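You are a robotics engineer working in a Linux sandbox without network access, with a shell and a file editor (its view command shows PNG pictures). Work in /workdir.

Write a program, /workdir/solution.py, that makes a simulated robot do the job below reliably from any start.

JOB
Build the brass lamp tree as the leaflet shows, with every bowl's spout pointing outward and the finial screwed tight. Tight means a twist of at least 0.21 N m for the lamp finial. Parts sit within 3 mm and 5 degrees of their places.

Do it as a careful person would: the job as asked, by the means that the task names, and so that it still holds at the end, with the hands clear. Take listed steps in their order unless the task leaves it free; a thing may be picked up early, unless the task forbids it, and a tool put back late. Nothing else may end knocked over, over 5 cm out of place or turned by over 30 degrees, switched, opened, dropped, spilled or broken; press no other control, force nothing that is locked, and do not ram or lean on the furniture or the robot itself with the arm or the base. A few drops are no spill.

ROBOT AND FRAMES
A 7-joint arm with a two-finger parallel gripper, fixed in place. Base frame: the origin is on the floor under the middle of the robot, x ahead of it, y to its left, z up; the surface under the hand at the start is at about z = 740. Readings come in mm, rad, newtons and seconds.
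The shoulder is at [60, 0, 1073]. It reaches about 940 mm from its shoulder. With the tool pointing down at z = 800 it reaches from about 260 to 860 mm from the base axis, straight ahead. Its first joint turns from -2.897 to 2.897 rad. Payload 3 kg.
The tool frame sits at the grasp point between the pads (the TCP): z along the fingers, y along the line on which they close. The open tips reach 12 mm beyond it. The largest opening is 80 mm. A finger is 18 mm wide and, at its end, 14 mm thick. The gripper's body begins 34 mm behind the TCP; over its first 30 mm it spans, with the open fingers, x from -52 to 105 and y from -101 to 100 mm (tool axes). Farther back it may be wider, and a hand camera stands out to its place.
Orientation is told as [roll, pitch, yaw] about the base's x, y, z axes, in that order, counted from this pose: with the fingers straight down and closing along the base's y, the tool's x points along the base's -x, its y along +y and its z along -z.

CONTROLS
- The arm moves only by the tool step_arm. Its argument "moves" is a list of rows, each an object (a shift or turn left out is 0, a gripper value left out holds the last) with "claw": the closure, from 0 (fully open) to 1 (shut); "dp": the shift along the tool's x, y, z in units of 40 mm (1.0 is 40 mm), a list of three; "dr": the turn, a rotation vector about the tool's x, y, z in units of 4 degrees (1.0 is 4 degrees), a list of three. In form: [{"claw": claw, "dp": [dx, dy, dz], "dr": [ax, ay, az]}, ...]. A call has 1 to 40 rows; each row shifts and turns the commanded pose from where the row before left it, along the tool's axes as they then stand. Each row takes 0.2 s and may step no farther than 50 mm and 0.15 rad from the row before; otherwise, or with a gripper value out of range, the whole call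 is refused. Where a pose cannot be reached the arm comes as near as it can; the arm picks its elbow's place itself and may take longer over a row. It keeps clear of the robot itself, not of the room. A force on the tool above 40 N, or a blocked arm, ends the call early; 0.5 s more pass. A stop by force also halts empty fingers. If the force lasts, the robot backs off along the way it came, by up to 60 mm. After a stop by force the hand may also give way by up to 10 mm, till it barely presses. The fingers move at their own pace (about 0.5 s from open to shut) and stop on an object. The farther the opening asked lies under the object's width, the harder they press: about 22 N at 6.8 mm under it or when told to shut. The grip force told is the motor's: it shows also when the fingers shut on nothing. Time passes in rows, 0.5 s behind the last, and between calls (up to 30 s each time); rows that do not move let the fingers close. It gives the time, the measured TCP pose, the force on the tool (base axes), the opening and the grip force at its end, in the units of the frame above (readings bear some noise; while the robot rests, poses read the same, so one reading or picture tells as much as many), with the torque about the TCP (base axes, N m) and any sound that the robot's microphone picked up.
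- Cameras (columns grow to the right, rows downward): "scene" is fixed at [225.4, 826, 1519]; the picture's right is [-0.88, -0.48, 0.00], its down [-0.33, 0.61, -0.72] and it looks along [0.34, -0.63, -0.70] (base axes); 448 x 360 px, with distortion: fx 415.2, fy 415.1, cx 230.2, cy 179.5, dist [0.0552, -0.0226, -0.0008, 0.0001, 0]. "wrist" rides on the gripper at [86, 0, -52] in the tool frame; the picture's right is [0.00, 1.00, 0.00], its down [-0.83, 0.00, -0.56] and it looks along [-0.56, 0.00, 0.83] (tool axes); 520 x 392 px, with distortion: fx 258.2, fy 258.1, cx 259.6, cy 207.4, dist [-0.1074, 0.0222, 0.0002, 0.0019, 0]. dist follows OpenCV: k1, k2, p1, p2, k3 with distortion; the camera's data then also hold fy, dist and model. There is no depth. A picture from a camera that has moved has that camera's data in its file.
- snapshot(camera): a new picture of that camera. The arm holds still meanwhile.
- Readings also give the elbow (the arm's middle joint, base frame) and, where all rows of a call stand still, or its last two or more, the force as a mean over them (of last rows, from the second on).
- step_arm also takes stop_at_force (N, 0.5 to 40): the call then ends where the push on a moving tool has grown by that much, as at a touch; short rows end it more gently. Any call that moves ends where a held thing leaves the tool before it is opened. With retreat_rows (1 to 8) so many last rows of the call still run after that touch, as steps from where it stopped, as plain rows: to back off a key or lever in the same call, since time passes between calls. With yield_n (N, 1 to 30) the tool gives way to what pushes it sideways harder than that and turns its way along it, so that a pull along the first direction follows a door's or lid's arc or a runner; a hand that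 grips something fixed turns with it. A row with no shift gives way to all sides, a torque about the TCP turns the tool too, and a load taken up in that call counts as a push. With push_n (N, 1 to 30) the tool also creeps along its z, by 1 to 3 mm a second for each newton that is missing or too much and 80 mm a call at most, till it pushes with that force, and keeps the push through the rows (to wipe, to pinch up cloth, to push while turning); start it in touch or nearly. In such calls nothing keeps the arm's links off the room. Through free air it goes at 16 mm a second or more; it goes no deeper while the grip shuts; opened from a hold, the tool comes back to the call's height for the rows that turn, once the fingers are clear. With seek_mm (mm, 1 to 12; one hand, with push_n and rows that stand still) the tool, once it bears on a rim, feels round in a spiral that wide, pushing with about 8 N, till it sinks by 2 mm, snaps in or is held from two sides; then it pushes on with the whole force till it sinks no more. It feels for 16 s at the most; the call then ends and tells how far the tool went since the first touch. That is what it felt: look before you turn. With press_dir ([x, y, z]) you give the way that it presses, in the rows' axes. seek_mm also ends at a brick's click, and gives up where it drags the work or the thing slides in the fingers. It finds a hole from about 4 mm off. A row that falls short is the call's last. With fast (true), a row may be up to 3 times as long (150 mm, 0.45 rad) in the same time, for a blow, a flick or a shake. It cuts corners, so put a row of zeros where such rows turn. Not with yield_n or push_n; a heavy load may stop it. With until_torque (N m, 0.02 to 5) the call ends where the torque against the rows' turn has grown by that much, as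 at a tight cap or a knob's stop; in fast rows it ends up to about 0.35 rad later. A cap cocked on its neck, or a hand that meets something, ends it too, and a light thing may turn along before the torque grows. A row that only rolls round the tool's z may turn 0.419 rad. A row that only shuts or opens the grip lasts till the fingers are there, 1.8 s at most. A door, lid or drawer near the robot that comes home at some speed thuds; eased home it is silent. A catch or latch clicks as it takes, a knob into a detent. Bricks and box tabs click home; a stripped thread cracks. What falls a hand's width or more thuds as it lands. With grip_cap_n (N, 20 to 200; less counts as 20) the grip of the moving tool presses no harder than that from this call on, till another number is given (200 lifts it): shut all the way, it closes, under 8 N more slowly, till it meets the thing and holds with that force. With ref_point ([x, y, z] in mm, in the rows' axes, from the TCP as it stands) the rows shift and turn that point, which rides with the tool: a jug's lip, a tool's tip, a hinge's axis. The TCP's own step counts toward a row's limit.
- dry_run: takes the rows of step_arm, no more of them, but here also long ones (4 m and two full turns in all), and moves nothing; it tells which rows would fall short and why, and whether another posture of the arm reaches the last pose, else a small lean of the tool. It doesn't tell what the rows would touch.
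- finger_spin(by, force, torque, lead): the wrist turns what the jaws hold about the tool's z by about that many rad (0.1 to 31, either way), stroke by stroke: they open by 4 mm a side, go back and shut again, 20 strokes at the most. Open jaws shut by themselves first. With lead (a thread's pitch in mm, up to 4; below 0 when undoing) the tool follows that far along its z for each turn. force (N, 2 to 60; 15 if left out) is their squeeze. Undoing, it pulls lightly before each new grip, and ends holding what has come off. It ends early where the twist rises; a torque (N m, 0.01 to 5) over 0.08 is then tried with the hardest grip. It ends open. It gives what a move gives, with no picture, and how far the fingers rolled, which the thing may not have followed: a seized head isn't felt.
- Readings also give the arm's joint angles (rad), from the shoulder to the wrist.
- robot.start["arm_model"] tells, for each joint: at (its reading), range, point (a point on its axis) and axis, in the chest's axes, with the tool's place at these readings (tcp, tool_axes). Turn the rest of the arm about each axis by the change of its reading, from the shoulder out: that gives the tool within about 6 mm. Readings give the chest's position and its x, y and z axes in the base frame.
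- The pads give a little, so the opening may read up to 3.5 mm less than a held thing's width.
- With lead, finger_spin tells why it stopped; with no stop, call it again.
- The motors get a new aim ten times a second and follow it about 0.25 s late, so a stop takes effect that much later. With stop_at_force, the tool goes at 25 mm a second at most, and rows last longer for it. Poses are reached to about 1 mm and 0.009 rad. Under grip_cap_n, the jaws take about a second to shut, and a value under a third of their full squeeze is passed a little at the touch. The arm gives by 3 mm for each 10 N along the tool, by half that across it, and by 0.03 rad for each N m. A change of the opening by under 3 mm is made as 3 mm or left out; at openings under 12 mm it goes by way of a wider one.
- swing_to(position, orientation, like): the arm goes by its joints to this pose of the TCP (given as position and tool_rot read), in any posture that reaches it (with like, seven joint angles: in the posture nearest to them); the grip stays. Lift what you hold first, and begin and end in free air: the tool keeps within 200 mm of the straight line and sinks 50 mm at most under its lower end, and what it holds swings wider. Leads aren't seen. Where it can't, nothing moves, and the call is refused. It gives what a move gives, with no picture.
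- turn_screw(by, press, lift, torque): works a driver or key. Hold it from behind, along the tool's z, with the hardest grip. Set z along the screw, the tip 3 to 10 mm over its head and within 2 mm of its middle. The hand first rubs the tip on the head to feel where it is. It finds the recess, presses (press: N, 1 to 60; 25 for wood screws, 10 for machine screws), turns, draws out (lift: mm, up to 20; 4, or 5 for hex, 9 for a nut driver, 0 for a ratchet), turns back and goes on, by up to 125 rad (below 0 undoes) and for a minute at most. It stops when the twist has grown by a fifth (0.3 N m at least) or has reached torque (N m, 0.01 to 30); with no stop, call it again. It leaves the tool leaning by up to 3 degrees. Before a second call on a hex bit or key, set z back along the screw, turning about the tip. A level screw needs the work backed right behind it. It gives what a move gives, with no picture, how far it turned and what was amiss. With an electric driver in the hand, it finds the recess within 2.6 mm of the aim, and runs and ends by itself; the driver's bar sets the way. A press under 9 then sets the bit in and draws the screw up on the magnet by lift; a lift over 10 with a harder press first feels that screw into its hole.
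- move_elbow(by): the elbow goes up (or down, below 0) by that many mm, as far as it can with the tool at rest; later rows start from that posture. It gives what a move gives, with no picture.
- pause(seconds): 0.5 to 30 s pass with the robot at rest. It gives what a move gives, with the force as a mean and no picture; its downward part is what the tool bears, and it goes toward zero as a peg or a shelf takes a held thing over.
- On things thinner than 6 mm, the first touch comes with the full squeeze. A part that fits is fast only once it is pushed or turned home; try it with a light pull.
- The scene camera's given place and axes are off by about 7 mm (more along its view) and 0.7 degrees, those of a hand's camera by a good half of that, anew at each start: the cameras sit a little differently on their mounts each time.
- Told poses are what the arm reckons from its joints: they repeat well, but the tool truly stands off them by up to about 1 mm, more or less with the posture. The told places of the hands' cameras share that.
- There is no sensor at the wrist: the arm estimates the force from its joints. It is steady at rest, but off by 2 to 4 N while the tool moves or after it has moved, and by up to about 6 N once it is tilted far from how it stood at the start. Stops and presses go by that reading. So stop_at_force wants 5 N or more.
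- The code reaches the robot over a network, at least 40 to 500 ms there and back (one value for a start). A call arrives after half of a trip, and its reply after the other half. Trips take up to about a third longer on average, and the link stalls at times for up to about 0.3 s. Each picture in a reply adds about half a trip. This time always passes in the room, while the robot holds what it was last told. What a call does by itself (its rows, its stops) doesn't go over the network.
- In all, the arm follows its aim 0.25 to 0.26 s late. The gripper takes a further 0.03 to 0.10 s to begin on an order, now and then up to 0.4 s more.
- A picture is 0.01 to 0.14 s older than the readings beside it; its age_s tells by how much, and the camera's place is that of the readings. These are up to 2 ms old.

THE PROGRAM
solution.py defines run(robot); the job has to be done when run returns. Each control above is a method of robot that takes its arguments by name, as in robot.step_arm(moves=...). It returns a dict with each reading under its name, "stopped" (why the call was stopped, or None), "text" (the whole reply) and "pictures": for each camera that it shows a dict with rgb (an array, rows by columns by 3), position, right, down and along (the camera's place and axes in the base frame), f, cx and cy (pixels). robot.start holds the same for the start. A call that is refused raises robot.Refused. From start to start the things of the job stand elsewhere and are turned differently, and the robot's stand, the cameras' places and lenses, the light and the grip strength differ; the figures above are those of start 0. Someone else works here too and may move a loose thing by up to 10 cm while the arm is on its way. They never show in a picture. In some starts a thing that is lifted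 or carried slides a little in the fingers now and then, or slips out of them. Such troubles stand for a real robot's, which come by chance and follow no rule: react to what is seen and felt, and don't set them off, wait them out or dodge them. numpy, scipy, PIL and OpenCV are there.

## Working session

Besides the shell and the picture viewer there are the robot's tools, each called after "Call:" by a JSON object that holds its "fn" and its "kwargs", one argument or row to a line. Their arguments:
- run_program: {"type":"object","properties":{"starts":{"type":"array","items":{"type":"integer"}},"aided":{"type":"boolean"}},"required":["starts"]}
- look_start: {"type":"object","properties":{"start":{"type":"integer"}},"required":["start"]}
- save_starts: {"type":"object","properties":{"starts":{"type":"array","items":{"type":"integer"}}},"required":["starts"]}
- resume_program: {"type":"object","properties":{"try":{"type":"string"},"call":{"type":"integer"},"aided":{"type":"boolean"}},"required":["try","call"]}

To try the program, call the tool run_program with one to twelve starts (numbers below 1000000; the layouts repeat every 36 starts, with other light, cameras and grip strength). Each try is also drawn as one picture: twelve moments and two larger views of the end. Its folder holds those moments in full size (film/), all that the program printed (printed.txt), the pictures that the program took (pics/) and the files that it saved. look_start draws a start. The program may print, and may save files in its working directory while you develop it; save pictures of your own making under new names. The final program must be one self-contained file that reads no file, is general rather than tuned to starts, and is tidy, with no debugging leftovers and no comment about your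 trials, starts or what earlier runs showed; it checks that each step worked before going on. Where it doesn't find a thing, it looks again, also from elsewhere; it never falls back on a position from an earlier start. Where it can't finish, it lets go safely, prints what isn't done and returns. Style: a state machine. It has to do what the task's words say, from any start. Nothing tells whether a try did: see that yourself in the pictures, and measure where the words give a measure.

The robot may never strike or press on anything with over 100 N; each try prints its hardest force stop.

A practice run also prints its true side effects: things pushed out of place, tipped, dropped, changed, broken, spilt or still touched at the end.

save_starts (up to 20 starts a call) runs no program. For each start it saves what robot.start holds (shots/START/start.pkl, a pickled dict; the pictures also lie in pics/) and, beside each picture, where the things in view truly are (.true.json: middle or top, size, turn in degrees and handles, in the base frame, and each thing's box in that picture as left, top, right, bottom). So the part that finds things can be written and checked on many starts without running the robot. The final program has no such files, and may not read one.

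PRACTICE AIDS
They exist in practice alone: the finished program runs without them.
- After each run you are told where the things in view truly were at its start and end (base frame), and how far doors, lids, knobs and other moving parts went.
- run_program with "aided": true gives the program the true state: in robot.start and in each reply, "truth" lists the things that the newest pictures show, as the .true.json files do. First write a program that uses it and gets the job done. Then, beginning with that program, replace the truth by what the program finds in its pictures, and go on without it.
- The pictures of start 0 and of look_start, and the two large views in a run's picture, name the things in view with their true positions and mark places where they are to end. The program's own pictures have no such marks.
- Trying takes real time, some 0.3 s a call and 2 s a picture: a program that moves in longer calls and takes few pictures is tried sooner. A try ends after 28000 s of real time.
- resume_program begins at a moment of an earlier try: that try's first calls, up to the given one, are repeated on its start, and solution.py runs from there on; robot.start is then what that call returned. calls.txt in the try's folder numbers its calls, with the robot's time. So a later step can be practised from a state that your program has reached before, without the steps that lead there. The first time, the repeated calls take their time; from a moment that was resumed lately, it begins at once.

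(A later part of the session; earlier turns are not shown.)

```bash
cd /workdir; cat src/00_head.py src/10_geometry.py src/20_shapes.py src/25_kinds.py
```

```text
"""Builds the brass lamp tree: wide cross, brass bowls, stem, narrow cross, copper bowls, finial."""
import functools
import itertools
import typing

import cv2
import numpy as np
from scipy.spatial import ConvexHull
from scipy.spatial.transform import Rotation

# --------------------------------------------------------------------------
# Geometry. Lengths are in mm, angles in rad, a pose is a 4 x 4 matrix.
# --------------------------------------------------------------------------
DEG = np.pi / 180
EX, EY, EZ = np.eye(3)


def unit(v):
    return v / np.maximum(np.linalg.norm(v, axis=-1, keepdims=True), 1e-9)


def turn(vector):
    """Rotation matrix of a rotation vector."""
    return cv2.Rodrigues(np.asarray(vector, float))[0]


def turn_vector(matrix):
    return Rotation.from_matrix(matrix).as_rotvec()


def pose(position=(0, 0, 0), axes=np.eye(3)):
    result = np.eye(4)
    result[:3, :3], result[:3, 3] = axes, position
    return result


def spin(angle, axis=EZ):
    return pose(axes=turn(axis * angle))


def inverse(frame):
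    return pose(-frame[:3, :3].T @ frame[:3, 3], frame[:3, :3].T)


def apply(frame, points):
    return np.asarray(points, float) @ frame[:3, :3].T + frame[:3, 3]


def shifted(frame, shift):
    return pose(frame[:3, 3] + shift, frame[:3, :3])


def turned(frame, vector, pivot):
    """The frame turned by a rotation vector about a point."""
    axes = turn(vector)
    return pose(pivot + axes @ (frame[:3, 3] - pivot), axes @ frame[:3, :3])


def heading(vector):
    return np.arctan2(vector[1], vector[0])


def level(angle):
    """Horizontal unit vector of a heading."""
    return np.array([np.cos(angle), np.sin(angle), 0.0])


def wrap(angle, period=2 * np.pi):
    return (angle + period / 2) % period - period / 2


def tilt(frame):
    return np.arccos(np.clip(frame[2, 2], -1, 1))


def gap(a, b):
    """Distance and angle between two poses."""
    return np.linalg.norm(a[:3, 3] - b[:3, 3]), np.linalg.norm(turn_vector(a[:3, :3] @ b[:3, :3].T))


def between(a, b, share):
    axes = turn(share * turn_vector(b[:3, :3] @ a[:3, :3].T)) @ a[:3, :3]
    return pose(a[:3, 3] + share * (b[:3, 3] - a[:3, 3]), axes)


# --------------------------------------------------------------------------
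# Shapes of the things, as convex pieces plus the creases that show on them.
# --------------------------------------------------------------------------
def circle(radius, z, count=32):
    angles = np.arange(count + 1) * 2 * np.pi / count
    radius *= 1 + (np.pi / count) ** 2 / 3
    return np.c_[radius * np.cos(angles), radius * np.sin(angles), np.full(count + 1, z)]


def square(half, z):
    return np.array([[1, 1, 0], [-1, 1, 0], [-1, -1, 0], [1, -1, 0], [1, 1, 0]]) * half + EZ * z


def lathe(*profile, count=32):
    return np.vstack([circle(radius, z, count)[:-1] for radius, z in profile])


def tube(start, end, radius):
    """A round bar between two points of the xz plane."""
    start, end = np.array([start[0], 0, start[1]]), np.array([end[0], 0, end[1]])
    along = unit(end - start)
    ring = circle(radius, 0, 10)[:-1] @ np.array([np.cross(EY, along), EY, along])
    return np.vstack([start + ring, end + ring])


def cuboid(low, high):
    return np.array(list(itertools.product(*zip(low, high))), float)


class Shape:
    def __init__(self, pieces, creases=()):
        """Creases are pairs of a polyline and the way it faces (None: seen from all sides)."""
        runs = list(pieces) + [line for line, _ in creases]
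        ends = np.cumsum([0] + [len(run) for run in runs])
        spans = [np.arange(a, b) for a, b in zip(ends, ends[1:])]
        self.points = np.vstack(runs)
        self.pieces = spans[:len(pieces)]
        self.creases = [(span, facing) for span, (_, facing) in zip(spans[len(pieces):], creases)]
        self.middle = (self.points.min(0) + self.points.max(0)) / 2
        self.radius = np.linalg.norm(self.points - self.middle, axis=1).max()

    def skin(self):
        """Points spread over the surface, a few mm apart."""
        spread = []
        for piece in self.pieces:
            points = self.points[piece]
            for a, b, c in points[ConvexHull(points).simplices]:
                count = int(np.linalg.norm([b - a, c - a, c - b], axis=1).max() / 3) + 1
                u, v = np.mgrid[:count + 1, :count + 1].reshape(2, -1, 1) / count
                spread.append((a + u * (b - a) + v * (c - a))[(u + v)[:, 0] <= 1])
        spread = np.vstack(spread)
        spread = spread[np.argsort(-np.linalg.norm(spread - self.middle, axis=1))]
        return spread[np.unique(np.round(spread / 4), axis=0, return_index=True)[1]]


def foot_shape():
    corners = [(np.array([corner + 95 * EZ, corner + 180 * EZ]), unit(corner)) for corner in square(3.95, 0)[:4]]
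    return Shape([lathe((73.1, 7.3), (73.1, 8.3), (55, 16), (19, 48), count=48),
                  lathe((10, 52), (19, 74), (11, 84)),
                  lathe((15, 87.5), (15, SHOULDER)),
                  np.vstack([square(4, 85), square(4, 182.5), square(2.3, 188.5)]),
                  lathe((2.8, 186), (2.8, ROD_TOP - 1), (2, ROD_TOP), count=12)],
                 [(circle(15, SHOULDER), EZ)] + corners)


def cross_shape(span, height, bends, hole_turn):
    pieces = [lathe((13.1, 0), (13.1, height), count=24), lathe((13, 10), (14.3, 12), (13, 14), count=24)]
    creases = [(circle(13, height), EZ), (apply(spin(hole_turn), square(4.15, height)), EZ)]
    path = [(12, 5), (bends[0], 8.8), (bends[1], 3.9), (span - 7, 5.8)]
    for quarter in range(4):
        arm = spin(quarter * np.pi / 2)
        ring = arm @ pose((span, 0, 0))
        pieces += [apply(arm, tube(a, b, 3.05)) for a, b in zip(path, path[1:])]
        pieces += [apply(ring, lathe((7.6, 0.7), (9, 10), (9, RING_TOP), count=20))]
        creases += [(apply(ring, circle(9, RING_TOP, 20)), EZ), (apply(ring, circle(4.2, RING_TOP - 1, 16)), EZ)]
    return Shape(pieces, creases)


def bowl_shape(radii, spout):
    radii, heights = np.array(radii), np.array([PEG, 12, 15, 19, 24, 26.8])

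    def meridian(degrees):
        reach = radii + spout * np.exp(-(degrees / 19) ** 2) * ((heights - PEG) / 17) ** 1.7
        return reach[:, None] * level(degrees * DEG) + heights[:, None] * EZ

    sectors = [(-12, -6, 0, 6, 12), (12, 20), (20, 30), (30, 45), (-12, -20), (-20, -30), (-30, -45)]
    wick = tube((radii[-1] - 4, 19), (radii[-1] + spout - 1.2, 28.1), 1.4)
    pieces = [lathe(*zip(radii, heights)), lathe((2.4, 0), (3.9, 2), (3.9, PEG + 1), count=16), wick]
    pieces += [np.vstack([meridian(a) for a in sector] + [[12 * EZ, 26 * EZ]]) for sector in sectors]
    return Shape(pieces, [(circle(radii[-1] - 1.15, 27, 28)[4:-4], EZ)])


def stem_shape():
    return Shape([lathe((13, 0), (14, 2), (10, 7.3)),
                  lathe((10, 7.3), (14.6, 15), (16, 25), (14.6, 35), (10, 42.7)),
                  lathe((10, 42.7), (14, 48), (13, 50))],
                 [(circle(radius, z), side) for radius in (13, 6.75) for z, side in ((0, -EZ), (50, EZ))])


def finial_shape():
    return Shape([lathe((12.4, 0), (12.4, 3), (9.5, 5)),
                  lathe((9.5, 5), (14.5, 9), (14.5, 20.3), (7.7, 27)),
                  lathe((7.7, 27), (11, 29.6), (5.3, 31.6), count=24),
                  lathe((5.3, 31.6), (8, 38.4), (4.4, 46), (0.4, 52), count=20)],
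                 [(circle(12.4, 0), -EZ)])


def finger_shape(width):
    """Both fingers in the tool frame, at an opening."""
    pieces = [cuboid((-9, 0, -6.5), (9, 14.4, 11)),
              np.vstack([cuboid((-9, 8, -6.5), (9, 15.7, -6)), cuboid((-10.5, 16, -23), (10.5, 25.3, -22))]),
              cuboid((-10.5, 1, -36), (10.5, 25.3, -20))]
    edges = np.array([[(8.6, 13.17, 9.91), (5.76, 2.17, 11.71)], [(8.91, 14.31, 8.05), (9.02, 14.35, -5.34)],
                      [(9.14, 16.44, -7.45), (10.34, 24.56, -21.51)], [(10.48, 25.31, -24.08), (10.56, 25.21, -30.2)],
                      [(9.04, 9.36, 7.2), (9.0, 9.46, -4.88)], [(-8.95, 6.82, -6.02), (-8.88, 1.44, -5.44)],
                      [(-9.07, 8.78, -7.43), (-9.59, 12.36, -13.85)], [(8.11, 7.96, -6.31), (-7.06, 8.05, -6.17)]])
    sides = [np.array([1, side, 1]) for side in (1, -1)]
    out = EY * width / 2
    return (Shape([(piece + out) * side for piece in pieces for side in sides]),
            Shape([], [((edge + out) * side, None) for edge in edges for side in sides]))


SHOULDER, ROD_TOP = 90.0, 204.0     # heights on the foot
RING_TOP, PEG = 12.0, 10.0          # height of a cross's rings, length of a bowl's peg
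FOOT_SHAPE = foot_shape()


# --------------------------------------------------------------------------
# The kinds of part: how they can lie, and how the hand can hold them.
# --------------------------------------------------------------------------
TOOL_DOWN = np.diag([-1.0, 1.0, -1.0])


def hand(position, side, lean=0.0):
    """A tool pose with the camera towards the heading 'side'. A lean above 0 lifts the camera's side."""
    return pose(position, turn(EZ * (side + np.pi)) @ turn(EY * lean) @ TOOL_DOWN)


class Grasp(typing.NamedTuple):
    tool: np.ndarray    # the tool's pose in the part's frame
    width: float        # of the part between the pads
    cost: float


def grasps(height, width, sides, leans, backs=(0,), cost=lambda side, lean: 0):
    """Grasps across a part's axis. The tool may stand back, so that it holds nearer its tips."""
    return [Grasp(hand(EZ * height, side * DEG, lean * DEG) @ pose(-EZ * back), width, cost(side, lean) + back / 20)
            for side in sides for lean in leans for back in backs]


class Kind:
    def __init__(self, name, shape, metal, symmetry, tilts, holds):
        """Symmetry: so many equal turns about its axis, 0 if round. Tilts: those it comes to rest at."""
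        self.name, self.shape, self.metal, self.symmetry = name, shape, metal, symmetry
        self.tilts, self.holds = np.array(tilts) * DEG, holds
        self.height = shape.points[:, 2].max()

    def lowest(self, frame):
        return apply(frame, self.shape.points)[:, 2].min()

    def resting(self, spot, side, lying, roll=0.0):
        """Its pose on a spot of a level surface, with its top tilted by 'lying' towards the heading 'side'."""
        frame = spin(side) @ spin(lying, EY) @ spin(roll)
        middle = apply(frame, self.shape.middle * EZ)
        return shifted(frame, spot - [middle[0], middle[1], self.lowest(frame)])


def cross_kind(name, span, height, bends, hole_turn):
    kind = Kind(name, cross_shape(span, height, bends, hole_turn), 'brass', 4, [0],
                grasps(20, 28, range(45, 360, 90), (-25, -12, 0, 15, 30, 40, 45, 50)))
    kind.span, kind.hole_turn = span, hole_turn
    return kind


def bowl_kind(name, metal, radii, spout, tipped):
    def awkward(side, lean):
        return (wrap(side, 180) / 60) ** 4 + (lean / 60) ** 2

    sides = [side for side in range(0, 360, 10) if abs(wrap(side, 180)) <= 50]
    kind = Kind(name, bowl_shape(radii, spout), metal, 1, [0, tipped, 180],
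                grasps(22, 2 * radii[-1], sides, range(-60, 61, 10), (0, 4), awkward))
    kind.peg_holds = [Grasp(shifted(hold.tool, -EZ * 6), 8, 0)
                      for hold in grasps(0, 8, range(0, 360, 15), (120, 125, 130, -140, -145))]
    return kind


WIDE = cross_kind('wide cross', 88, 26, (33.7, 61.6), 0)
NARROW = cross_kind('narrow cross', 60, 24, (25.6, 41), np.pi / 4)
BRASS = bowl_kind('brass bowl', 'brass', (8.4, 14.2, 18.5, 20.2, 20.7, 20.7), 8, 43)
COPPER = bowl_kind('copper bowl', 'copper', (7.9, 12.1, 15.1, 17.1, 17.4, 17.2), 7.1, 50)
STEM = Kind('stem', stem_shape(), 'brass', 0, [0, 90],
            grasps(25, 32, range(0, 360, 15), range(-140, 141, 10), (0, 4)))
FINIAL = Kind('finial', finial_shape(), 'brass', 0, [0, 90, 110],
              grasps(15, 29, range(0, 360, 15), range(-140, 141, 5), (0, 4, 7)))
KINDS = (WIDE, BRASS, STEM, NARROW, COPPER, FINIAL)
```

```bash
cd /workdir; cat src/30_vision.py src/50_arm.py
```

```text
# --------------------------------------------------------------------------
# Pictures of the hand's camera, and fitting shapes to the edges in them.
# --------------------------------------------------------------------------
CAMERA_IN_TOOL = pose((86.45, 0, -52), turn(-34.2 * DEG * EY) @ turn(90 * DEG * EZ))
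OPPONENT_COLOURS = np.array([[0.3, 0, 1], [0.4, 1, -1], [0.3, -1, 0]], np.float32)


class Lens:
    """Straightens a camera's pictures, and knows how the camera really sits on its mount."""
    BORDER = np.array([40, 29])

    def __init__(self, picture):
        rows, columns = picture['rgb'].shape[:2]
        self.size = np.array([columns, rows]) + 2 * self.BORDER
        self.focus, self.centre = picture['f'], self.BORDER + [picture['cx'], picture['cy']]
        bent = np.array([[picture['f'], 0, picture['cx']], [0, picture['fy'], picture['cy']], [0, 0, 1]])
        straight = np.array([[self.focus, 0, self.centre[0]], [0, self.focus, self.centre[1]], [0, 0, 1]])
        self.maps = cv2.initUndistortRectifyMap(bent, np.array(picture['dist'], float), None, straight,
                                                tuple(self.size.tolist()), cv2.CV_32FC1)
        self.covered = (self.maps[0] > 2) & (self.maps[0] < columns - 3) & (self.maps[1] > 2) & (self.maps[1] < rows - 3)
        self.mount = np.eye(4)


class View:
    def __init__(self, lens, picture, tool, width):
        self.lens, self.width = lens, width
        axes = np.array([picture['right'], picture['down'], picture['along']]).T
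        self.tool = pose(tool[:3, 3], Rotation.from_matrix(axes).as_matrix() @ CAMERA_IN_TOOL[:3, :3].T)
        self.rgb = cv2.remap(picture['rgb'].astype(np.float32), *lens.maps, cv2.INTER_CUBIC,
                             borderMode=cv2.BORDER_REPLICATE).clip(0, 255)
        self.colour = cv2.GaussianBlur(self.rgb @ OPPONENT_COLOURS, (0, 0), 0.6)
        self.fingers, self.finger_edges = finger_shape(width)
        self.mask_fingers()

    @property
    def camera(self):
        return self.tool @ CAMERA_IN_TOOL @ self.lens.mount

    def mask_fingers(self):
        fingers = cv2.dilate(self.silhouette(self.fingers, self.tool), np.ones((5, 5), np.uint8))
        self.usable = self.lens.covered & (fingers == 0)

    def project(self, points):
        """Pixels and depths of points of the base frame."""
        seen = apply(inverse(self.camera), points)
        depth = np.maximum(seen[..., 2], 5)
        return seen[..., :2] / depth[..., None] * self.lens.focus + self.lens.centre, depth

    def read(self, image, pixels):
        """Values of an image at pixels; those outside get the value at the border."""
        column, row = np.moveaxis(np.round(pixels).clip(0, self.lens.size - 1).astype(int), -1, 0)
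        return image[row, column]

    def hulls(self, shape, frame):
        """For each convex piece in front of the camera: its outline's corners and its depth."""
        pixels, depth = self.project(apply(frame, shape.points))
        for piece in shape.pieces:
            if depth[piece].min() > 5:
                yield cv2.convexHull(pixels[piece].astype(np.float32))[:, 0], depth[piece].mean()

    def silhouette(self, shape, frame):
        image = np.zeros(self.lens.size[::-1], np.uint8)
        for corners, _ in self.hulls(shape, frame):
            cv2.fillConvexPoly(image, np.round(corners * 16).astype(np.int32), 1, shift=4)
        return image

    def depths(self, things):
        """Rough depth picture of (shape, pose) pairs."""
        image = np.full(self.lens.size[::-1], 1e4, np.float32)
        hulls = [hull for thing in things for hull in self.hulls(*thing)]
        for corners, depth in sorted(hulls, key=lambda hull: -hull[1]):
            cv2.fillConvexPoly(image, np.round(corners * 16).astype(np.int32), float(depth), shift=4)
        return cv2.erode(image, np.ones((3, 3), np.uint8))

    def outline(self, shape, frame, others=None):
        """Points along the shape's visible edges, in its own frame, with their normals in the picture."""
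        points = apply(frame, shape.points)
        pixels, depth = self.project(points)
        loops = [piece[cv2.convexHull(pixels[piece].astype(np.float32), returnPoints=False)[:, 0]]
                 for piece in shape.pieces if depth[piece].min() > 5]
        lines = [np.r_[loop, loop[0]] for loop in loops]
        on_hull = sum(map(len, loops))
        eye = self.camera[:3, 3]
        lines += [line for line, facing in shape.creases
                  if facing is None or unit(eye - points[line].mean(0)) @ frame[:3, :3] @ facing > 0.15]
        if not lines:
            return np.zeros((0, 3)), np.zeros((0, 2))
        starts, ends = np.concatenate([line[:-1] for line in lines]), np.concatenate([line[1:] for line in lines])
        steps = pixels[ends] - pixels[starts]
        lengths = np.linalg.norm(steps, axis=1).clip(1e-6, 900)
        run = np.cumsum(lengths)
        marks = np.arange(1.2, run[-1], 2.5)
        side = np.searchsorted(run, marks)
        back = ((run[side] - marks) / lengths[side])[:, None]
        own = shape.points[starts[side]] * back + shape.points[ends[side]] * (1 - back)
        normals = unit(steps[side])[:, ::-1] * [1, -1]
        pixels, depth = self.project(apply(frame, own))
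        visible = self.read(self.usable if shape.pieces else self.lens.covered, pixels)
        if loops:
            nearest = self.read(self.depths([(shape, frame)]), pixels + 2.6 * normals * (side < on_hull)[:, None])
            visible &= nearest > np.where(side < on_hull, 5e3, depth - 22)
        if others is not None:
            visible &= self.read(others, pixels) > depth - 3
        return own[visible], normals[visible]

    def edges(self, pixels, normals, reach):
        """The best edge along each normal within about reach pixels, and how sharp it is (0 to 1)."""
        steps = np.arange(-np.ceil(reach * 2) - 2, np.ceil(reach * 2) + 3) / 2
        lines = pixels[:, None] + steps[:, None] * normals[:, None]
        aside = (normals[:, ::-1] * [1, -1])[:, None]
        profile = sum(cv2.remap(self.colour, (lines + k * aside).astype(np.float32), None, cv2.INTER_CUBIC)
                      for k in (-1, 0, 1)) / 3
        slope = np.linalg.norm(profile[:, 2:] - profile[:, :-2], axis=2)
        before, here, after, steps = slope[:, :-2], slope[:, 1:-1], slope[:, 2:], steps[2:-2]
        sharp = (here / (here + 8)) ** 2 * ((here >= before) & (here > after))
        best = np.arange(len(pixels)), (sharp * np.exp(-(steps / reach) ** 2)).argmax(1)
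        before, here, after = before[best], here[best], after[best]
        offset = steps[best[1]] + np.clip((after - before) / np.maximum(2 * here - before - after, 1e-6), -1, 1) / 4
        return offset, sharp[best]

    def measure(self, shape, frame, reach, others=None):
        """Edge points in the base frame, how far off the picture shows them (pixels), their weights,
        and how many pixels they move along their normals for a mm along each base axis."""
        own, normals = self.outline(shape, frame, others)
        points = apply(frame, own)
        if not len(points):
            return points, np.zeros(0), np.zeros(0), points
        pixels, depth = self.project(points)
        offset, weight = self.edges(pixels, normals, reach)
        outward = ((pixels - self.lens.centre) * normals).sum(1)
        rate = np.c_[normals * self.lens.focus, -outward] / depth[:, None] @ self.camera[:3, :3].T
        return points, offset, weight, rate


def robust_step(slopes, offsets, weights, reach, trust, strayed):
    """Least squares that outliers don't sway. Trust is the prior's information, strayed the way gone from it."""
    step, scale = np.zeros(slopes.shape[1]), max(0.4, reach / 4)
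    for _ in range(8):
        weighted = slopes.T * (0.25 * weights / (scale ** 2 + (offsets - slopes @ step) ** 2))
        step = np.linalg.solve(weighted @ slopes + trust, weighted @ offsets - trust @ strayed)
    return step


def fit(shape, guess, views, spread, reaches=(6, 4, 3, 2, 1.5), others=(), axes=np.eye(3)):
    """Moves a shape onto the edges in the views. Spread tells how far the guess may be off, along (mm) and
    about (degrees) the axes. Gives the pose and the share of the outline that the pictures bear out."""
    both = np.kron(np.eye(2), axes)
    trust = both @ np.diag((np.array(spread) * [1, 1, 1, DEG, DEG, DEG]) ** -2.0) @ both.T
    hiding = [view.depths(others) if others else None for view in views]
    frame, support = guess, 0.0
    for reach in reaches:
        found = [view.measure(shape, frame, reach, hidden) for view, hidden in zip(views, hiding)]
        points, offsets, weights, rates = map(np.concatenate, zip(*found))
        if len(points) < 20:
            return frame, 0.0
        pivot = apply(frame, shape.middle)
        slopes = np.c_[rates, np.cross(points - pivot, rates)]
        strayed = np.r_[pivot - apply(guess, shape.middle), turn_vector(frame[:3, :3] @ guess[:3, :3].T)]
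        step = robust_step(slopes, offsets, weights, reach, trust, strayed)
        frame = shifted(turned(frame, step[3:], pivot), step[:3])
        support = np.mean(np.minimum(weights / 0.4, 1) * np.exp(-((offsets - slopes @ step) / 0.8) ** 2))
    return frame, support


def calibrate(lens, finger_views, foot_views=(), foot=None, reaches=(4, 3, 2, 1.5, 1.5)):
    """Finds how the camera sits on its mount from the fingers, and from the foot, whose pose it refines."""
    trust = np.diag(np.array([5, 5, 5, DEG, DEG, DEG, 20, 20, 2, 20 * DEG]) ** -2.0)
    for reach in reaches:
        rows = []
        for view in [*finger_views, *foot_views]:
            on_foot = view in foot_views
            shape, frame = (FOOT_SHAPE, foot) if on_foot else (view.finger_edges, view.tool)
            points, offsets, weights, rates = view.measure(shape, frame, reach)
            camera = view.camera
            by_mount = -np.c_[rates @ camera[:3, :3], np.cross(points - camera[:3, 3], rates) @ camera[:3, :3]]
            by_foot = np.c_[rates, np.cross(points - frame[:3, 3], rates)[:, 2]] * on_foot
            rows.append((np.c_[by_mount, by_foot], offsets, weights))
        strayed = np.r_[lens.mount[:3, 3], turn_vector(lens.mount[:3, :3]), np.zeros(4)]
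        step = robust_step(*map(np.concatenate, zip(*rows)), reach, trust, strayed)
        lens.mount = lens.mount @ pose(step[:3], turn(step[3:6]))
        if foot_views:
            foot = shifted(foot @ spin(step[9]), step[6:9])
    for view in [*finger_views, *foot_views]:
        view.mask_fingers()
    return foot


# --------------------------------------------------------------------------
# The arm: its joints, and the calls that move it.
# --------------------------------------------------------------------------
WIDEST = 80.0


class Joints:
    """Forward and inverse kinematics, for many poses at a time."""

    def __init__(self, start):
        model = start['arm_model']
        chest = pose(start['chest position'], np.array(start['chest axes']).T)
        self.zero = np.array(model['at'])
        self.points = apply(chest, model['point'])
        self.axes = unit(np.array(model['axis']) @ chest[:3, :3].T)
        self.tool = chest @ pose(model['tcp'], Rotation.from_matrix(np.array(model['tool_axes']).T).as_matrix())
        self.low, self.high = (np.array(model['range']) + [0.08, -0.08]).T
        self.low[3] = 0.6       # keeps the elbow from stretching
        self.shoulder = self.points[0]

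    def forward(self, angles):
        """Tool poses, and each joint's point and axis."""
        frames, points, axes = np.tile(np.eye(4), (len(angles), 1, 1)), [], []
        for point, axis, change in zip(self.points, self.axes, (angles - self.zero).T):
            points.append(frames[:, :3, :3] @ point + frames[:, :3, 3])
            axes.append(frames[:, :3, :3] @ axis)
            link = np.tile(np.eye(4), (len(angles), 1, 1))
            link[:, :3, :3] = Rotation.from_rotvec(change[:, None] * axis).as_matrix()
            link[:, :3, 3] = point - link[:, :3, :3] @ point
            frames = frames @ link
        return frames @ self.tool, np.stack(points, 1), np.stack(axes, 1)

    def strain(self, angles):
        """Grows from 0 as joints near their ends, and as the elbow and the forearm roll aside."""
        room = np.minimum(angles - self.low, self.high - angles)
        return (np.maximum(1 - room / 0.45, 0) ** 2).sum(-1) + 0.25 * angles[..., 2] ** 2 + 0.1 * angles[..., 4] ** 2

    def inverse(self, goals, seeds=None, rounds=40):
        """Joint angles for tool poses, and which poses they reach. Without seeds, easy postures are sought."""
        goals = np.asarray(goals)
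        angles = self.first_guess(goals) if seeds is None else np.array(seeds, float)
        for count in range(rounds):
            tools, points, axes = self.forward(angles)
            twist = Rotation.from_matrix(goals[:, :3, :3] @ tools[:, :3, :3].transpose(0, 2, 1)).as_rotvec()
            error = np.c_[(goals - tools)[:, :3, 3] / 300, twist]
            slopes = np.concatenate([np.cross(axes, tools[:, None, :3, 3] - points) / 300, axes], 2)
            back = slopes @ np.linalg.inv(slopes.transpose(0, 2, 1) @ slopes + 2e-3 * np.eye(6))
            change = (back @ error[..., None])[..., 0]
            if seeds is None and count < rounds - 8:
                nudged = angles[:, None] + 1e-3 * np.eye(7)
                wish = -80 * (self.strain(nudged) - self.strain(angles)[:, None])[..., None]
                change += (wish - back @ (slopes.transpose(0, 2, 1) @ wish))[..., 0]
            change /= np.maximum(np.abs(change).max(1, keepdims=True) / 0.4, 1)
            angles = np.clip(angles + change, self.low, self.high)
        return angles, np.abs(error).max(1) < 2e-3

    def first_guess(self, goals):
        bearing = heading((goals[:, :3, 3] - 200 * goals[:, :3, 2] - self.shoulder).T)
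        roll = wrap(bearing - heading(goals[:, :3, 1].T) + np.pi / 2 - self.middle_roll) + self.middle_roll
        angles = np.tile([0, 0.3, 0, 1.9, 0, 0.95, 0], (len(goals), 1))
        angles[:, 0], angles[:, 6] = bearing, roll
        return angles

    @property
    def middle_roll(self):
        return (self.low[6] + self.high[6]) / 2


class Arm:
    def __init__(self, robot):
        self.robot, self.claw = robot, 0.0
        self.joints = Joints(robot.start)
        self.lens = Lens(robot.start['pictures']['wrist'])
        self.note(robot.start)

    def note(self, reply, aim=None):
        """Takes in the readings of a reply. The aim is the commanded pose, if the call ran to its end."""
        self.tool = pose(reply['position'], Rotation.from_euler('xyz', reply['tool_rot']).as_matrix() @ TOOL_DOWN)
        self.angles, self.width = np.array(reply['joint angles']), reply['grip_width']
        self.force, self.stopped, self.text = np.array(reply['wrist_force']), reply['stopped'], reply['text']
        kept = aim is not None and not self.stopped and gap(aim, self.tool)[0] < 6
        self.aim, self.settled = aim if kept else self.tool, False

    def line(self, goal, step=20.0, rest=3, about=np.zeros(3), **options):
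        """Goes straight to a pose, at step mm a row. The point 'about' of the tool frame is the one to go straight."""
        start, end = self.aim @ pose(about), goal @ pose(about)
        distance, angle = gap(start, end)
        count = int(max(distance / step, angle / min(0.12, step / 100))) + 1
        poses = [between(start, end, k / count) @ pose(-about) for k in range(count + 1)] + [goal] * rest
        rows = [inverse(a) @ b for a, b in zip(poses, poses[1:])]
        rows = [{'claw': self.claw, 'dp': (row[:3, 3] / 40).tolist(),
                 'dr': (turn_vector(row[:3, :3]) / (4 * DEG)).tolist()} for row in rows]
        for first in range(0, len(rows), 40):
            reply = self.robot.step_arm(moves=rows[first:first + 40], **options)
            self.note(reply, poses[min(first + 40, len(rows))])
            if self.stopped:
                return False
        self.settled = rest >= 3
        return True

    def home_in(self, goal):
        """Goes to a pose and takes out what friction in the joints leaves over."""
        reached = self.line(goal, step=10)
        for _ in range(3):
            distance, angle = gap(goal, self.tool)
            if not reached or distance > 6 or (distance < 0.3 and angle < 0.3 * DEG):
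                break
            reached = self.line(goal @ inverse(self.tool) @ self.aim)
        return reached

    def swing(self, goal, angles):
        orientation = Rotation.from_matrix(goal[:3, :3] @ TOOL_DOWN).as_euler('xyz')
        self.note(self.robot.swing_to(position=goal[:3, 3].tolist(), orientation=orientation.tolist(),
                                      like=angles.tolist()), goal)
        return not self.stopped

    def grip(self, width):
        self.claw = float(np.clip(1 - width / WIDEST, 0, 1))
        self.note(self.robot.step_arm(moves=[{'claw': self.claw}] * 3), self.aim)
        self.settled = True

    def rest(self, seconds=0.5):
        self.note(self.robot.pause(seconds=seconds), self.aim)
        self.settled = True

    def look(self):
        if not self.settled:
            self.rest()
        return View(self.lens, self.robot.snapshot(camera='wrist')['pictures']['wrist'], self.tool, self.width)
```

```bash
cd /workdir; cat src/60_room.py src/65_scene.py src/70_travel.py
```

```text
# --------------------------------------------------------------------------
# Keeping clear of things. Moving bodies are boxes or balls, obstacles are points and solid blocks.
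# --------------------------------------------------------------------------
HAND_BOXES = np.array([
    [(-21, -102, -62), (21, 102, -34)], [(-27, -102, -78), (27, 102, -62)], [(-32, -102, -107), (32, 102, -78)],
    [(-52, -17, -82), (-20, 17, -40)], [(20, -8, -98), (60, 8, -74)], [(58, -8, -88), (80, 8, -63)],
    [(74, -16, -85), (92, 16, -52)], [(88, -16, -76), (106, 16, -43)],
    [(-48, -48, -150), (48, 48, -107)], [(-32, -92, -148), (32, 92, -107)], [(-52, -52, -270), (52, 52, -150)]], float)
FINGER_BOXES = np.array([[(-9, 0, -7), (9, 14.5, 12)], [(-10, 7, -14), (10, 20, -6)],
                         [(-10.5, 11, -22), (10.5, 26, -14)], [(-10.5, 0, -34), (10.5, 26, -21)]], float)
LINK_RADIUS = 70.0
BOARD_SIDE, BOARD_THICKNESS = 280.0, 16.0


def hand_boxes(width):
    finger = FINGER_BOXES + EY * width / 2
    return np.vstack([HAND_BOXES, finger, np.sort(finger * [1, -1, 1], axis=1)])


def into(frames, points):
    """Points of the base frame as each of many frames has them."""
    return (points - frames[:, None, :3, 3]) @ frames[:, :3, :3]


def box_distance(points, boxes):
    """From points to the nearest of some boxes; below 0 inside."""
    points = points.astype(np.float32)
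    nearest = np.full(points.shape[:-1], 1e4, np.float32)
    for low, high in boxes.astype(np.float32):
        x, y, z = (np.maximum(low[k] - points[..., k], points[..., k] - high[k]) for k in range(3))
        outside = np.sqrt(np.maximum(x, 0) ** 2 + np.maximum(y, 0) ** 2 + np.maximum(z, 0) ** 2)
        nearest = np.minimum(nearest, outside + np.minimum(np.maximum(np.maximum(x, y), z), 0))
    return nearest


class Obstacle:
    CELL = 30.0

    def __init__(self, points, least, easy, block=None):
        """Nothing may come nearer than 'least'; from 'easy' on, the distance doesn't matter."""
        self.points, self.least, self.easy, self.block = points, least, easy, block
        cells, index = np.unique(np.floor(points / self.CELL), axis=0, return_inverse=True)
        self.clumps = [points[index.ravel() == k] for k in range(len(cells))]
        self.centres = np.array([clump.mean(0) for clump in self.clumps])
        self.radii = np.array([np.linalg.norm(clump - clump.mean(0), axis=1).max() for clump in self.clumps])

    @classmethod
    def solid(cls, frame, low, high, least, easy, spacing=7.0):
        corners = cuboid(low, high)
        edges = [np.linspace(a, b, int(np.linalg.norm(b - a) / spacing) + 2)
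                 for a, b in itertools.combinations(corners, 2) if (a != b).sum() == 1]
        return cls(apply(frame, np.vstack(edges)), least, easy, (inverse(frame), np.array([[low, high]], float)))

    def from_block(self, points):
        return box_distance(apply(self.block[0], points), self.block[1])

    def from_boxes(self, frames, boxes, enough):
        """Distance from boxes that ride with each of the frames, as far as it is under 'enough'."""
        distance = np.full(len(frames), float(enough))
        if self.block:
            corners = np.vstack([cuboid(*box) for box in boxes])
            placed = corners @ frames[:, :3, :3].transpose(0, 2, 1) + frames[:, None, :3, 3]
            distance = np.minimum(distance, self.from_block(placed).min(1))
        spots = frames[:, :3, 3]
        away = box_distance(self.centres, np.array([[spots.min(0), spots.max(0)]]))
        near = np.flatnonzero(away < np.linalg.norm(boxes, axis=2).max() + self.CELL + enough)
        close = box_distance(into(frames, self.centres[near]), boxes) - self.radii[near] < distance[:, None]
        for clump, rows in zip(near, close.T):
            rows = np.flatnonzero(rows & (distance > 0))
            if len(rows):
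                distance[rows] = np.minimum(distance[rows], box_distance(into(frames[rows], self.clumps[clump]), boxes).min(1))
        return distance

    def from_balls(self, centres):
        spaces = np.linalg.norm(centres[..., None, :] - self.centres, axis=-1) - self.radii
        distance = spaces.min(-1)
        return (np.minimum(distance, self.from_block(centres)) if self.block else distance).min(1) - LINK_RADIUS

    def cost(self, distance, extra):
        room = (distance - extra - self.least) / (self.easy - self.least)
        return np.where(room < 0, np.inf, np.maximum(1 - room, 0) ** 2)


def crowding(obstacles, paths, boxes, extra=0.0):
    """For each path of frames: 0 where the boxes stay well clear, more as they come near, infinite if too near."""
    total = np.zeros(len(paths))
    for obstacle in obstacles:
        alive = np.flatnonzero(np.isfinite(total))
        if len(alive):
            distance = obstacle.from_boxes(paths[alive].reshape(-1, 4, 4), boxes, obstacle.easy + extra)
            total[alive] += obstacle.cost(distance.reshape(len(alive), -1).min(1), extra)
    return total


def link_crowding(obstacles, joints, angles, extra=0.0):
    """The same for the forearm and the wrist in some postures."""
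    _, points, axes = joints.forward(angles)
    elbow, wrist = points[:, 3], points[:, 5]
    balls = [wrist + share * (elbow - wrist) for share in (0, 0.2, 0.4, 0.7, 1)]
    balls += [wrist + side * 45 * axes[:, 5] for side in (-1, 1)]
    return sum(obstacle.cost(obstacle.from_balls(np.stack(balls, 1)), extra) for obstacle in obstacles)


def sweep(frames, shift, spacing=16.0):
    """For each frame, the path along a straight shift."""
    shares = np.linspace(0, 1, int(np.linalg.norm(shift) / spacing) + 2)
    paths = np.repeat(np.asarray(frames)[:, None], len(shares), 1)
    paths[..., :3, 3] += shares[:, None] * shift
    return paths


# --------------------------------------------------------------------------
# What the program knows about the table and the things on it.
# --------------------------------------------------------------------------
LEAFLET_WIDTH, LEAFLET_LENGTH, LEAFLET_LEAN = 420.0, 297.0, 27 * DEG


class Part:
    def __init__(self, kind, frame, score=0.0):
        self.kind, self.frame, self.score = kind, frame, score
        self.made_for = self.made = None

    @property
    def middle(self):
        return apply(self.frame, self.kind.shape.middle * EZ)

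    @property
    def drawn(self):
        return self.kind.shape, self.frame

    def obstacle(self, least=1.5, easy=9.0):
        if self.made_for is None or self.made_for[0] is not self.frame or self.made_for[1] != least:
            self.made_for = self.frame, least
            self.made = Obstacle(apply(self.frame, self.kind.shape.skin), least, easy)
        return self.made


class Scene:
    def __init__(self):
        self.table = 740.0
        self.foot = self.leaflet = None
        self.boards, self.loose, self.built = [], [], []
        self.furniture = []

    def furnish(self):
        """Makes the obstacles that stay where they are."""
        self.furniture = [Obstacle.solid(pose(EZ * self.table), (-2e3, -2e3, -100), (2e3, 2e3, 0), 1.8, 6, 5e3)]
        half = BOARD_SIDE / 2
        self.furniture += [Obstacle.solid(board, (-half, -half, -BOARD_THICKNESS), (half, half, 0), 1.8, 6)
                           for board in self.boards]
        if self.leaflet is not None:
            self.furniture.append(Obstacle.solid(self.leaflet, (0, -LEAFLET_WIDTH / 2, 0),
                                                 (150, LEAFLET_WIDTH / 2, LEAFLET_LENGTH), 10, 35, 12))

    def lamp(self, built=None):
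        if self.foot is None:
            return []
        return [part.obstacle(4.0, 16.0) for part in [self.foot, *(self.built if built is None else built)]]

    def obstacles(self, without=(), built=None):
        built = [part for part in (self.built if built is None else built) if part not in without]
        return self.furniture + self.lamp(built) + [part.obstacle() for part in self.loose if part not in without]

    def drawn(self, without=()):
        """Shapes and poses of what may hide other things in a picture."""
        return [part.drawn for part in [self.foot, *self.built, *self.loose] if part and part not in without]

    def ground(self, spots, margin=0.0):
        """Height of the table or the board under some spots."""
        spots = np.asarray(spots, float)
        height = np.full(spots.shape[:-1], self.table)
        for board in self.boards:
            on_board = np.abs(apply(inverse(board), spots)[..., :2]).max(-1) < BOARD_SIDE / 2 + margin
            height = np.where(on_board, board[2, 3], height)
        return height


# --------------------------------------------------------------------------
# Getting the hand from place to place.
# --------------------------------------------------------------------------
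class Trouble(Exception):
    """A step did not go as planned."""


class Pilot:
    SWING_ROOM = 18.0

    def __init__(self, arm, scene):
        self.arm, self.scene, self.joints = arm, scene, arm.joints
        self.held = None    # the part in the fingers, and its pose in the tool frame
        self.grip = np.eye(4)

    def postures(self, tools, obstacles, shift=None):
        """Joint angles for tool poses (at the end of a straight shift, if given) and what they cost."""
        angles, reached = self.joints.inverse(tools)
        cost = self.joints.strain(angles) + link_crowding(obstacles, self.joints, angles)
        if shift is not None:
            first = angles
            angles, also = self.joints.inverse(sweep(tools, shift, 1e4)[:, -1], first, 14)
            reached &= also & (np.abs(angles - first).max(1) < 0.35 + np.linalg.norm(shift) / 200)
            cost = np.maximum(cost, self.joints.strain(angles) + link_crowding(obstacles, self.joints, angles))
        return angles, np.where(reached, cost, np.inf)

    def path_is_clear(self, tools, angles=None, extra=0.0):
        obstacles = self.scene.obstacles(without=[self.held])
        cost = crowding(obstacles, tools[None], hand_boxes(self.arm.width), extra)[0]
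        if self.held and np.isfinite(cost):
            points = self.held.kind.shape.points
            cost += crowding(obstacles, (tools @ self.grip)[None], np.array([[points.min(0), points.max(0)]]), extra)[0]
        if angles is not None:
            cost += link_crowding(obstacles, self.joints, angles, extra / 2).max()
        return np.isfinite(cost)

    def joint_path(self, start, end):
        angles = np.linspace(start, end, int(np.abs(end - start).max() / 0.035) + 3)
        return self.joints.forward(angles)[0], angles

    def swing_is_clear(self, start, end):
        return self.path_is_clear(*self.joint_path(start, end), self.SWING_ROOM)

    def raised(self, tool, angles, height):
        """The pose over a tool pose at a height, drawn in where the arm can't reach it, and its posture."""
        rise = height - tool[2, 3]
        if rise < 10:
            return tool, angles
        inward = unit((self.joints.shoulder - tool[:3, 3]) * [1, 1, 0])
        for pull in (0, 0.4, 0.8, -0.4):
            path = sweep([tool], rise * (EZ + pull * inward))[0]
            over, reached = self.joints.inverse(path[-1:], [angles], 20)
            if reached[0] and np.abs(over[0] - angles).max() < 0.35 + rise / 200 and self.path_is_clear(path[1:], None, -1):
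                return path[-1], over[0]
        return None

    def travel(self, goal, angles):
        """Up, across by the joints, and down again, no higher than the things in the way demand."""
        lowest = min(self.arm.tool[2, 3], goal[2, 3])
        for by_middle, height in itertools.product((False, True), np.arange(lowest, lowest + 401, 50)):
            start = self.raised(self.arm.aim, self.arm.angles, height)
            end = start and self.raised(goal, angles, height)
            if not end:
                continue
            stops = [start[1], end[1]]
            if by_middle:
                stops.insert(1, np.array([(start[1][0] + end[1][0]) / 2, -0.15, 0, 2.0, 0, 1.2, (start[1][6] + end[1][6]) / 2]))
            if all(self.swing_is_clear(a, b) for a, b in zip(stops, stops[1:])):
                if start[0] is not self.arm.aim:
                    self.go(start[0], step=35, rest=0)
                for stop in stops[1:-1]:
                    self.swing(self.joints.forward(stop[None])[0][0], stop)
                self.swing(*end)
                if end[0] is not goal:
                    self.go(goal, step=30)
                return
        raise Trouble('there is no free way for the arm')

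    def swing(self, goal, angles, depth=0):
        """Swings by the joints, in shorter stretches where the tool would stray far from the straight line."""
        tools, stops = self.joint_path(self.arm.angles, angles)
        spots = tools[:, :3, 3]
        stray = np.linalg.norm(spots - np.linspace(spots[0], spots[-1], len(spots)), axis=1).max()
        if stray < 150 and spots[:, 2].min() > min(spots[0, 2], spots[-1, 2]) - 35:
            try:
                if not self.arm.swing(goal, angles):
                    raise Trouble('the arm was stopped on its way')
                return
            except self.arm.robot.Refused:
                pass
        if depth >= 3:
            raise Trouble('the arm refuses the way')
        half = len(stops) // 2
        self.swing(tools[half], stops[half], depth + 1)
        self.swing(goal, angles, depth + 1)

    def go(self, goal, **options):
        if not self.arm.line(goal, **options):
            raise Trouble('the arm was stopped on its way')

    def reach(self, goal, angles):
        """Goes straight if the goal is near, the way free and the posture alike, else travels."""
        distance, angle = gap(self.arm.aim, goal)
        tools = np.array([between(self.arm.aim, goal, share) for share in np.linspace(0, 1, 12)])
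        if (distance < 160 and angle < 50 * DEG and np.abs(angles - self.arm.angles).max() < 1.0
                and self.joints.inverse(tools[-1:], [self.arm.angles], 20)[1][0] and self.path_is_clear(tools[1:], None, 2)):
            self.go(goal, step=25)
        else:
            self.travel(goal, angles)

    def view_of(self, target, distances, slopes, unlike=(), without=(), sides=np.arange(0, 360, 20) * DEG, slope_cost=0.25):
        """Takes a picture of a point from a free, near place, from another side than the views 'unlike'.
        Distances and slopes (degrees down) are in the order of liking."""
        choices = list(itertools.product(enumerate(distances), enumerate(slopes), sides))
        tools = np.array([looking(target, distance, side, slope * DEG) for (_, distance), (_, slope), side in choices])
        cost = np.array([0.5 * a + slope_cost * b for (a, _), (b, _), _ in choices])
        eyes = (tools @ CAMERA_IN_TOOL)[:, :3, 3]
        for view in unlike:
            apart = np.arccos(np.clip(unit(eyes - target) @ unit(view.camera[:3, 3] - target), -1, 1))
            cost += 6 * np.maximum(1 - apart / (40 * DEG), 0)
        for obstacle in self.scene.lamp([part for part in self.scene.built if part not in without]):
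            if self.scene.foot not in without or obstacle is not self.scene.foot.made:
                cost += 2.5 * hidden_share(obstacle.points[::3], eyes, target)
        obstacles = self.scene.obstacles()
        cost += 0.3 * crowding(obstacles, tools[:, None], hand_boxes(self.arm.width), self.SWING_ROOM + 2)
        best = np.argsort(cost)[:120]
        angles, strain = self.postures(tools[best], obstacles)
        cost = cost[best] + strain + 0.25 * np.abs(angles - self.arm.angles).max(1)
        for choice in np.argsort(cost)[:4]:
            if np.isfinite(cost[choice]):
                try:
                    self.reach(tools[best[choice]], angles[choice])
                    return self.arm.look()
                except Trouble:
                    continue
        raise Trouble('there is no place to look from')


def looking(target, distance, side, slope):
    """The tool pose whose camera looks at a point from the heading 'side', down by 'slope'."""
    tool = hand((0, 0, 0), side, slope - 55.8 * DEG)
    camera = tool @ CAMERA_IN_TOOL
    return shifted(tool, target - camera[:3, 2] * distance - camera[:3, 3])


def hidden_share(points, eyes, target):
    """Roughly how much of a small thing at the target these points hide from each eye."""
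    lines = unit(eyes - target)
    along = lines @ (points - target).T
    aside = np.sqrt(np.maximum(((points - target) ** 2).sum(1) - along ** 2, 0))
    return np.minimum(((along > 20) & (aside < 26)).sum(1) / 20, 1)
```

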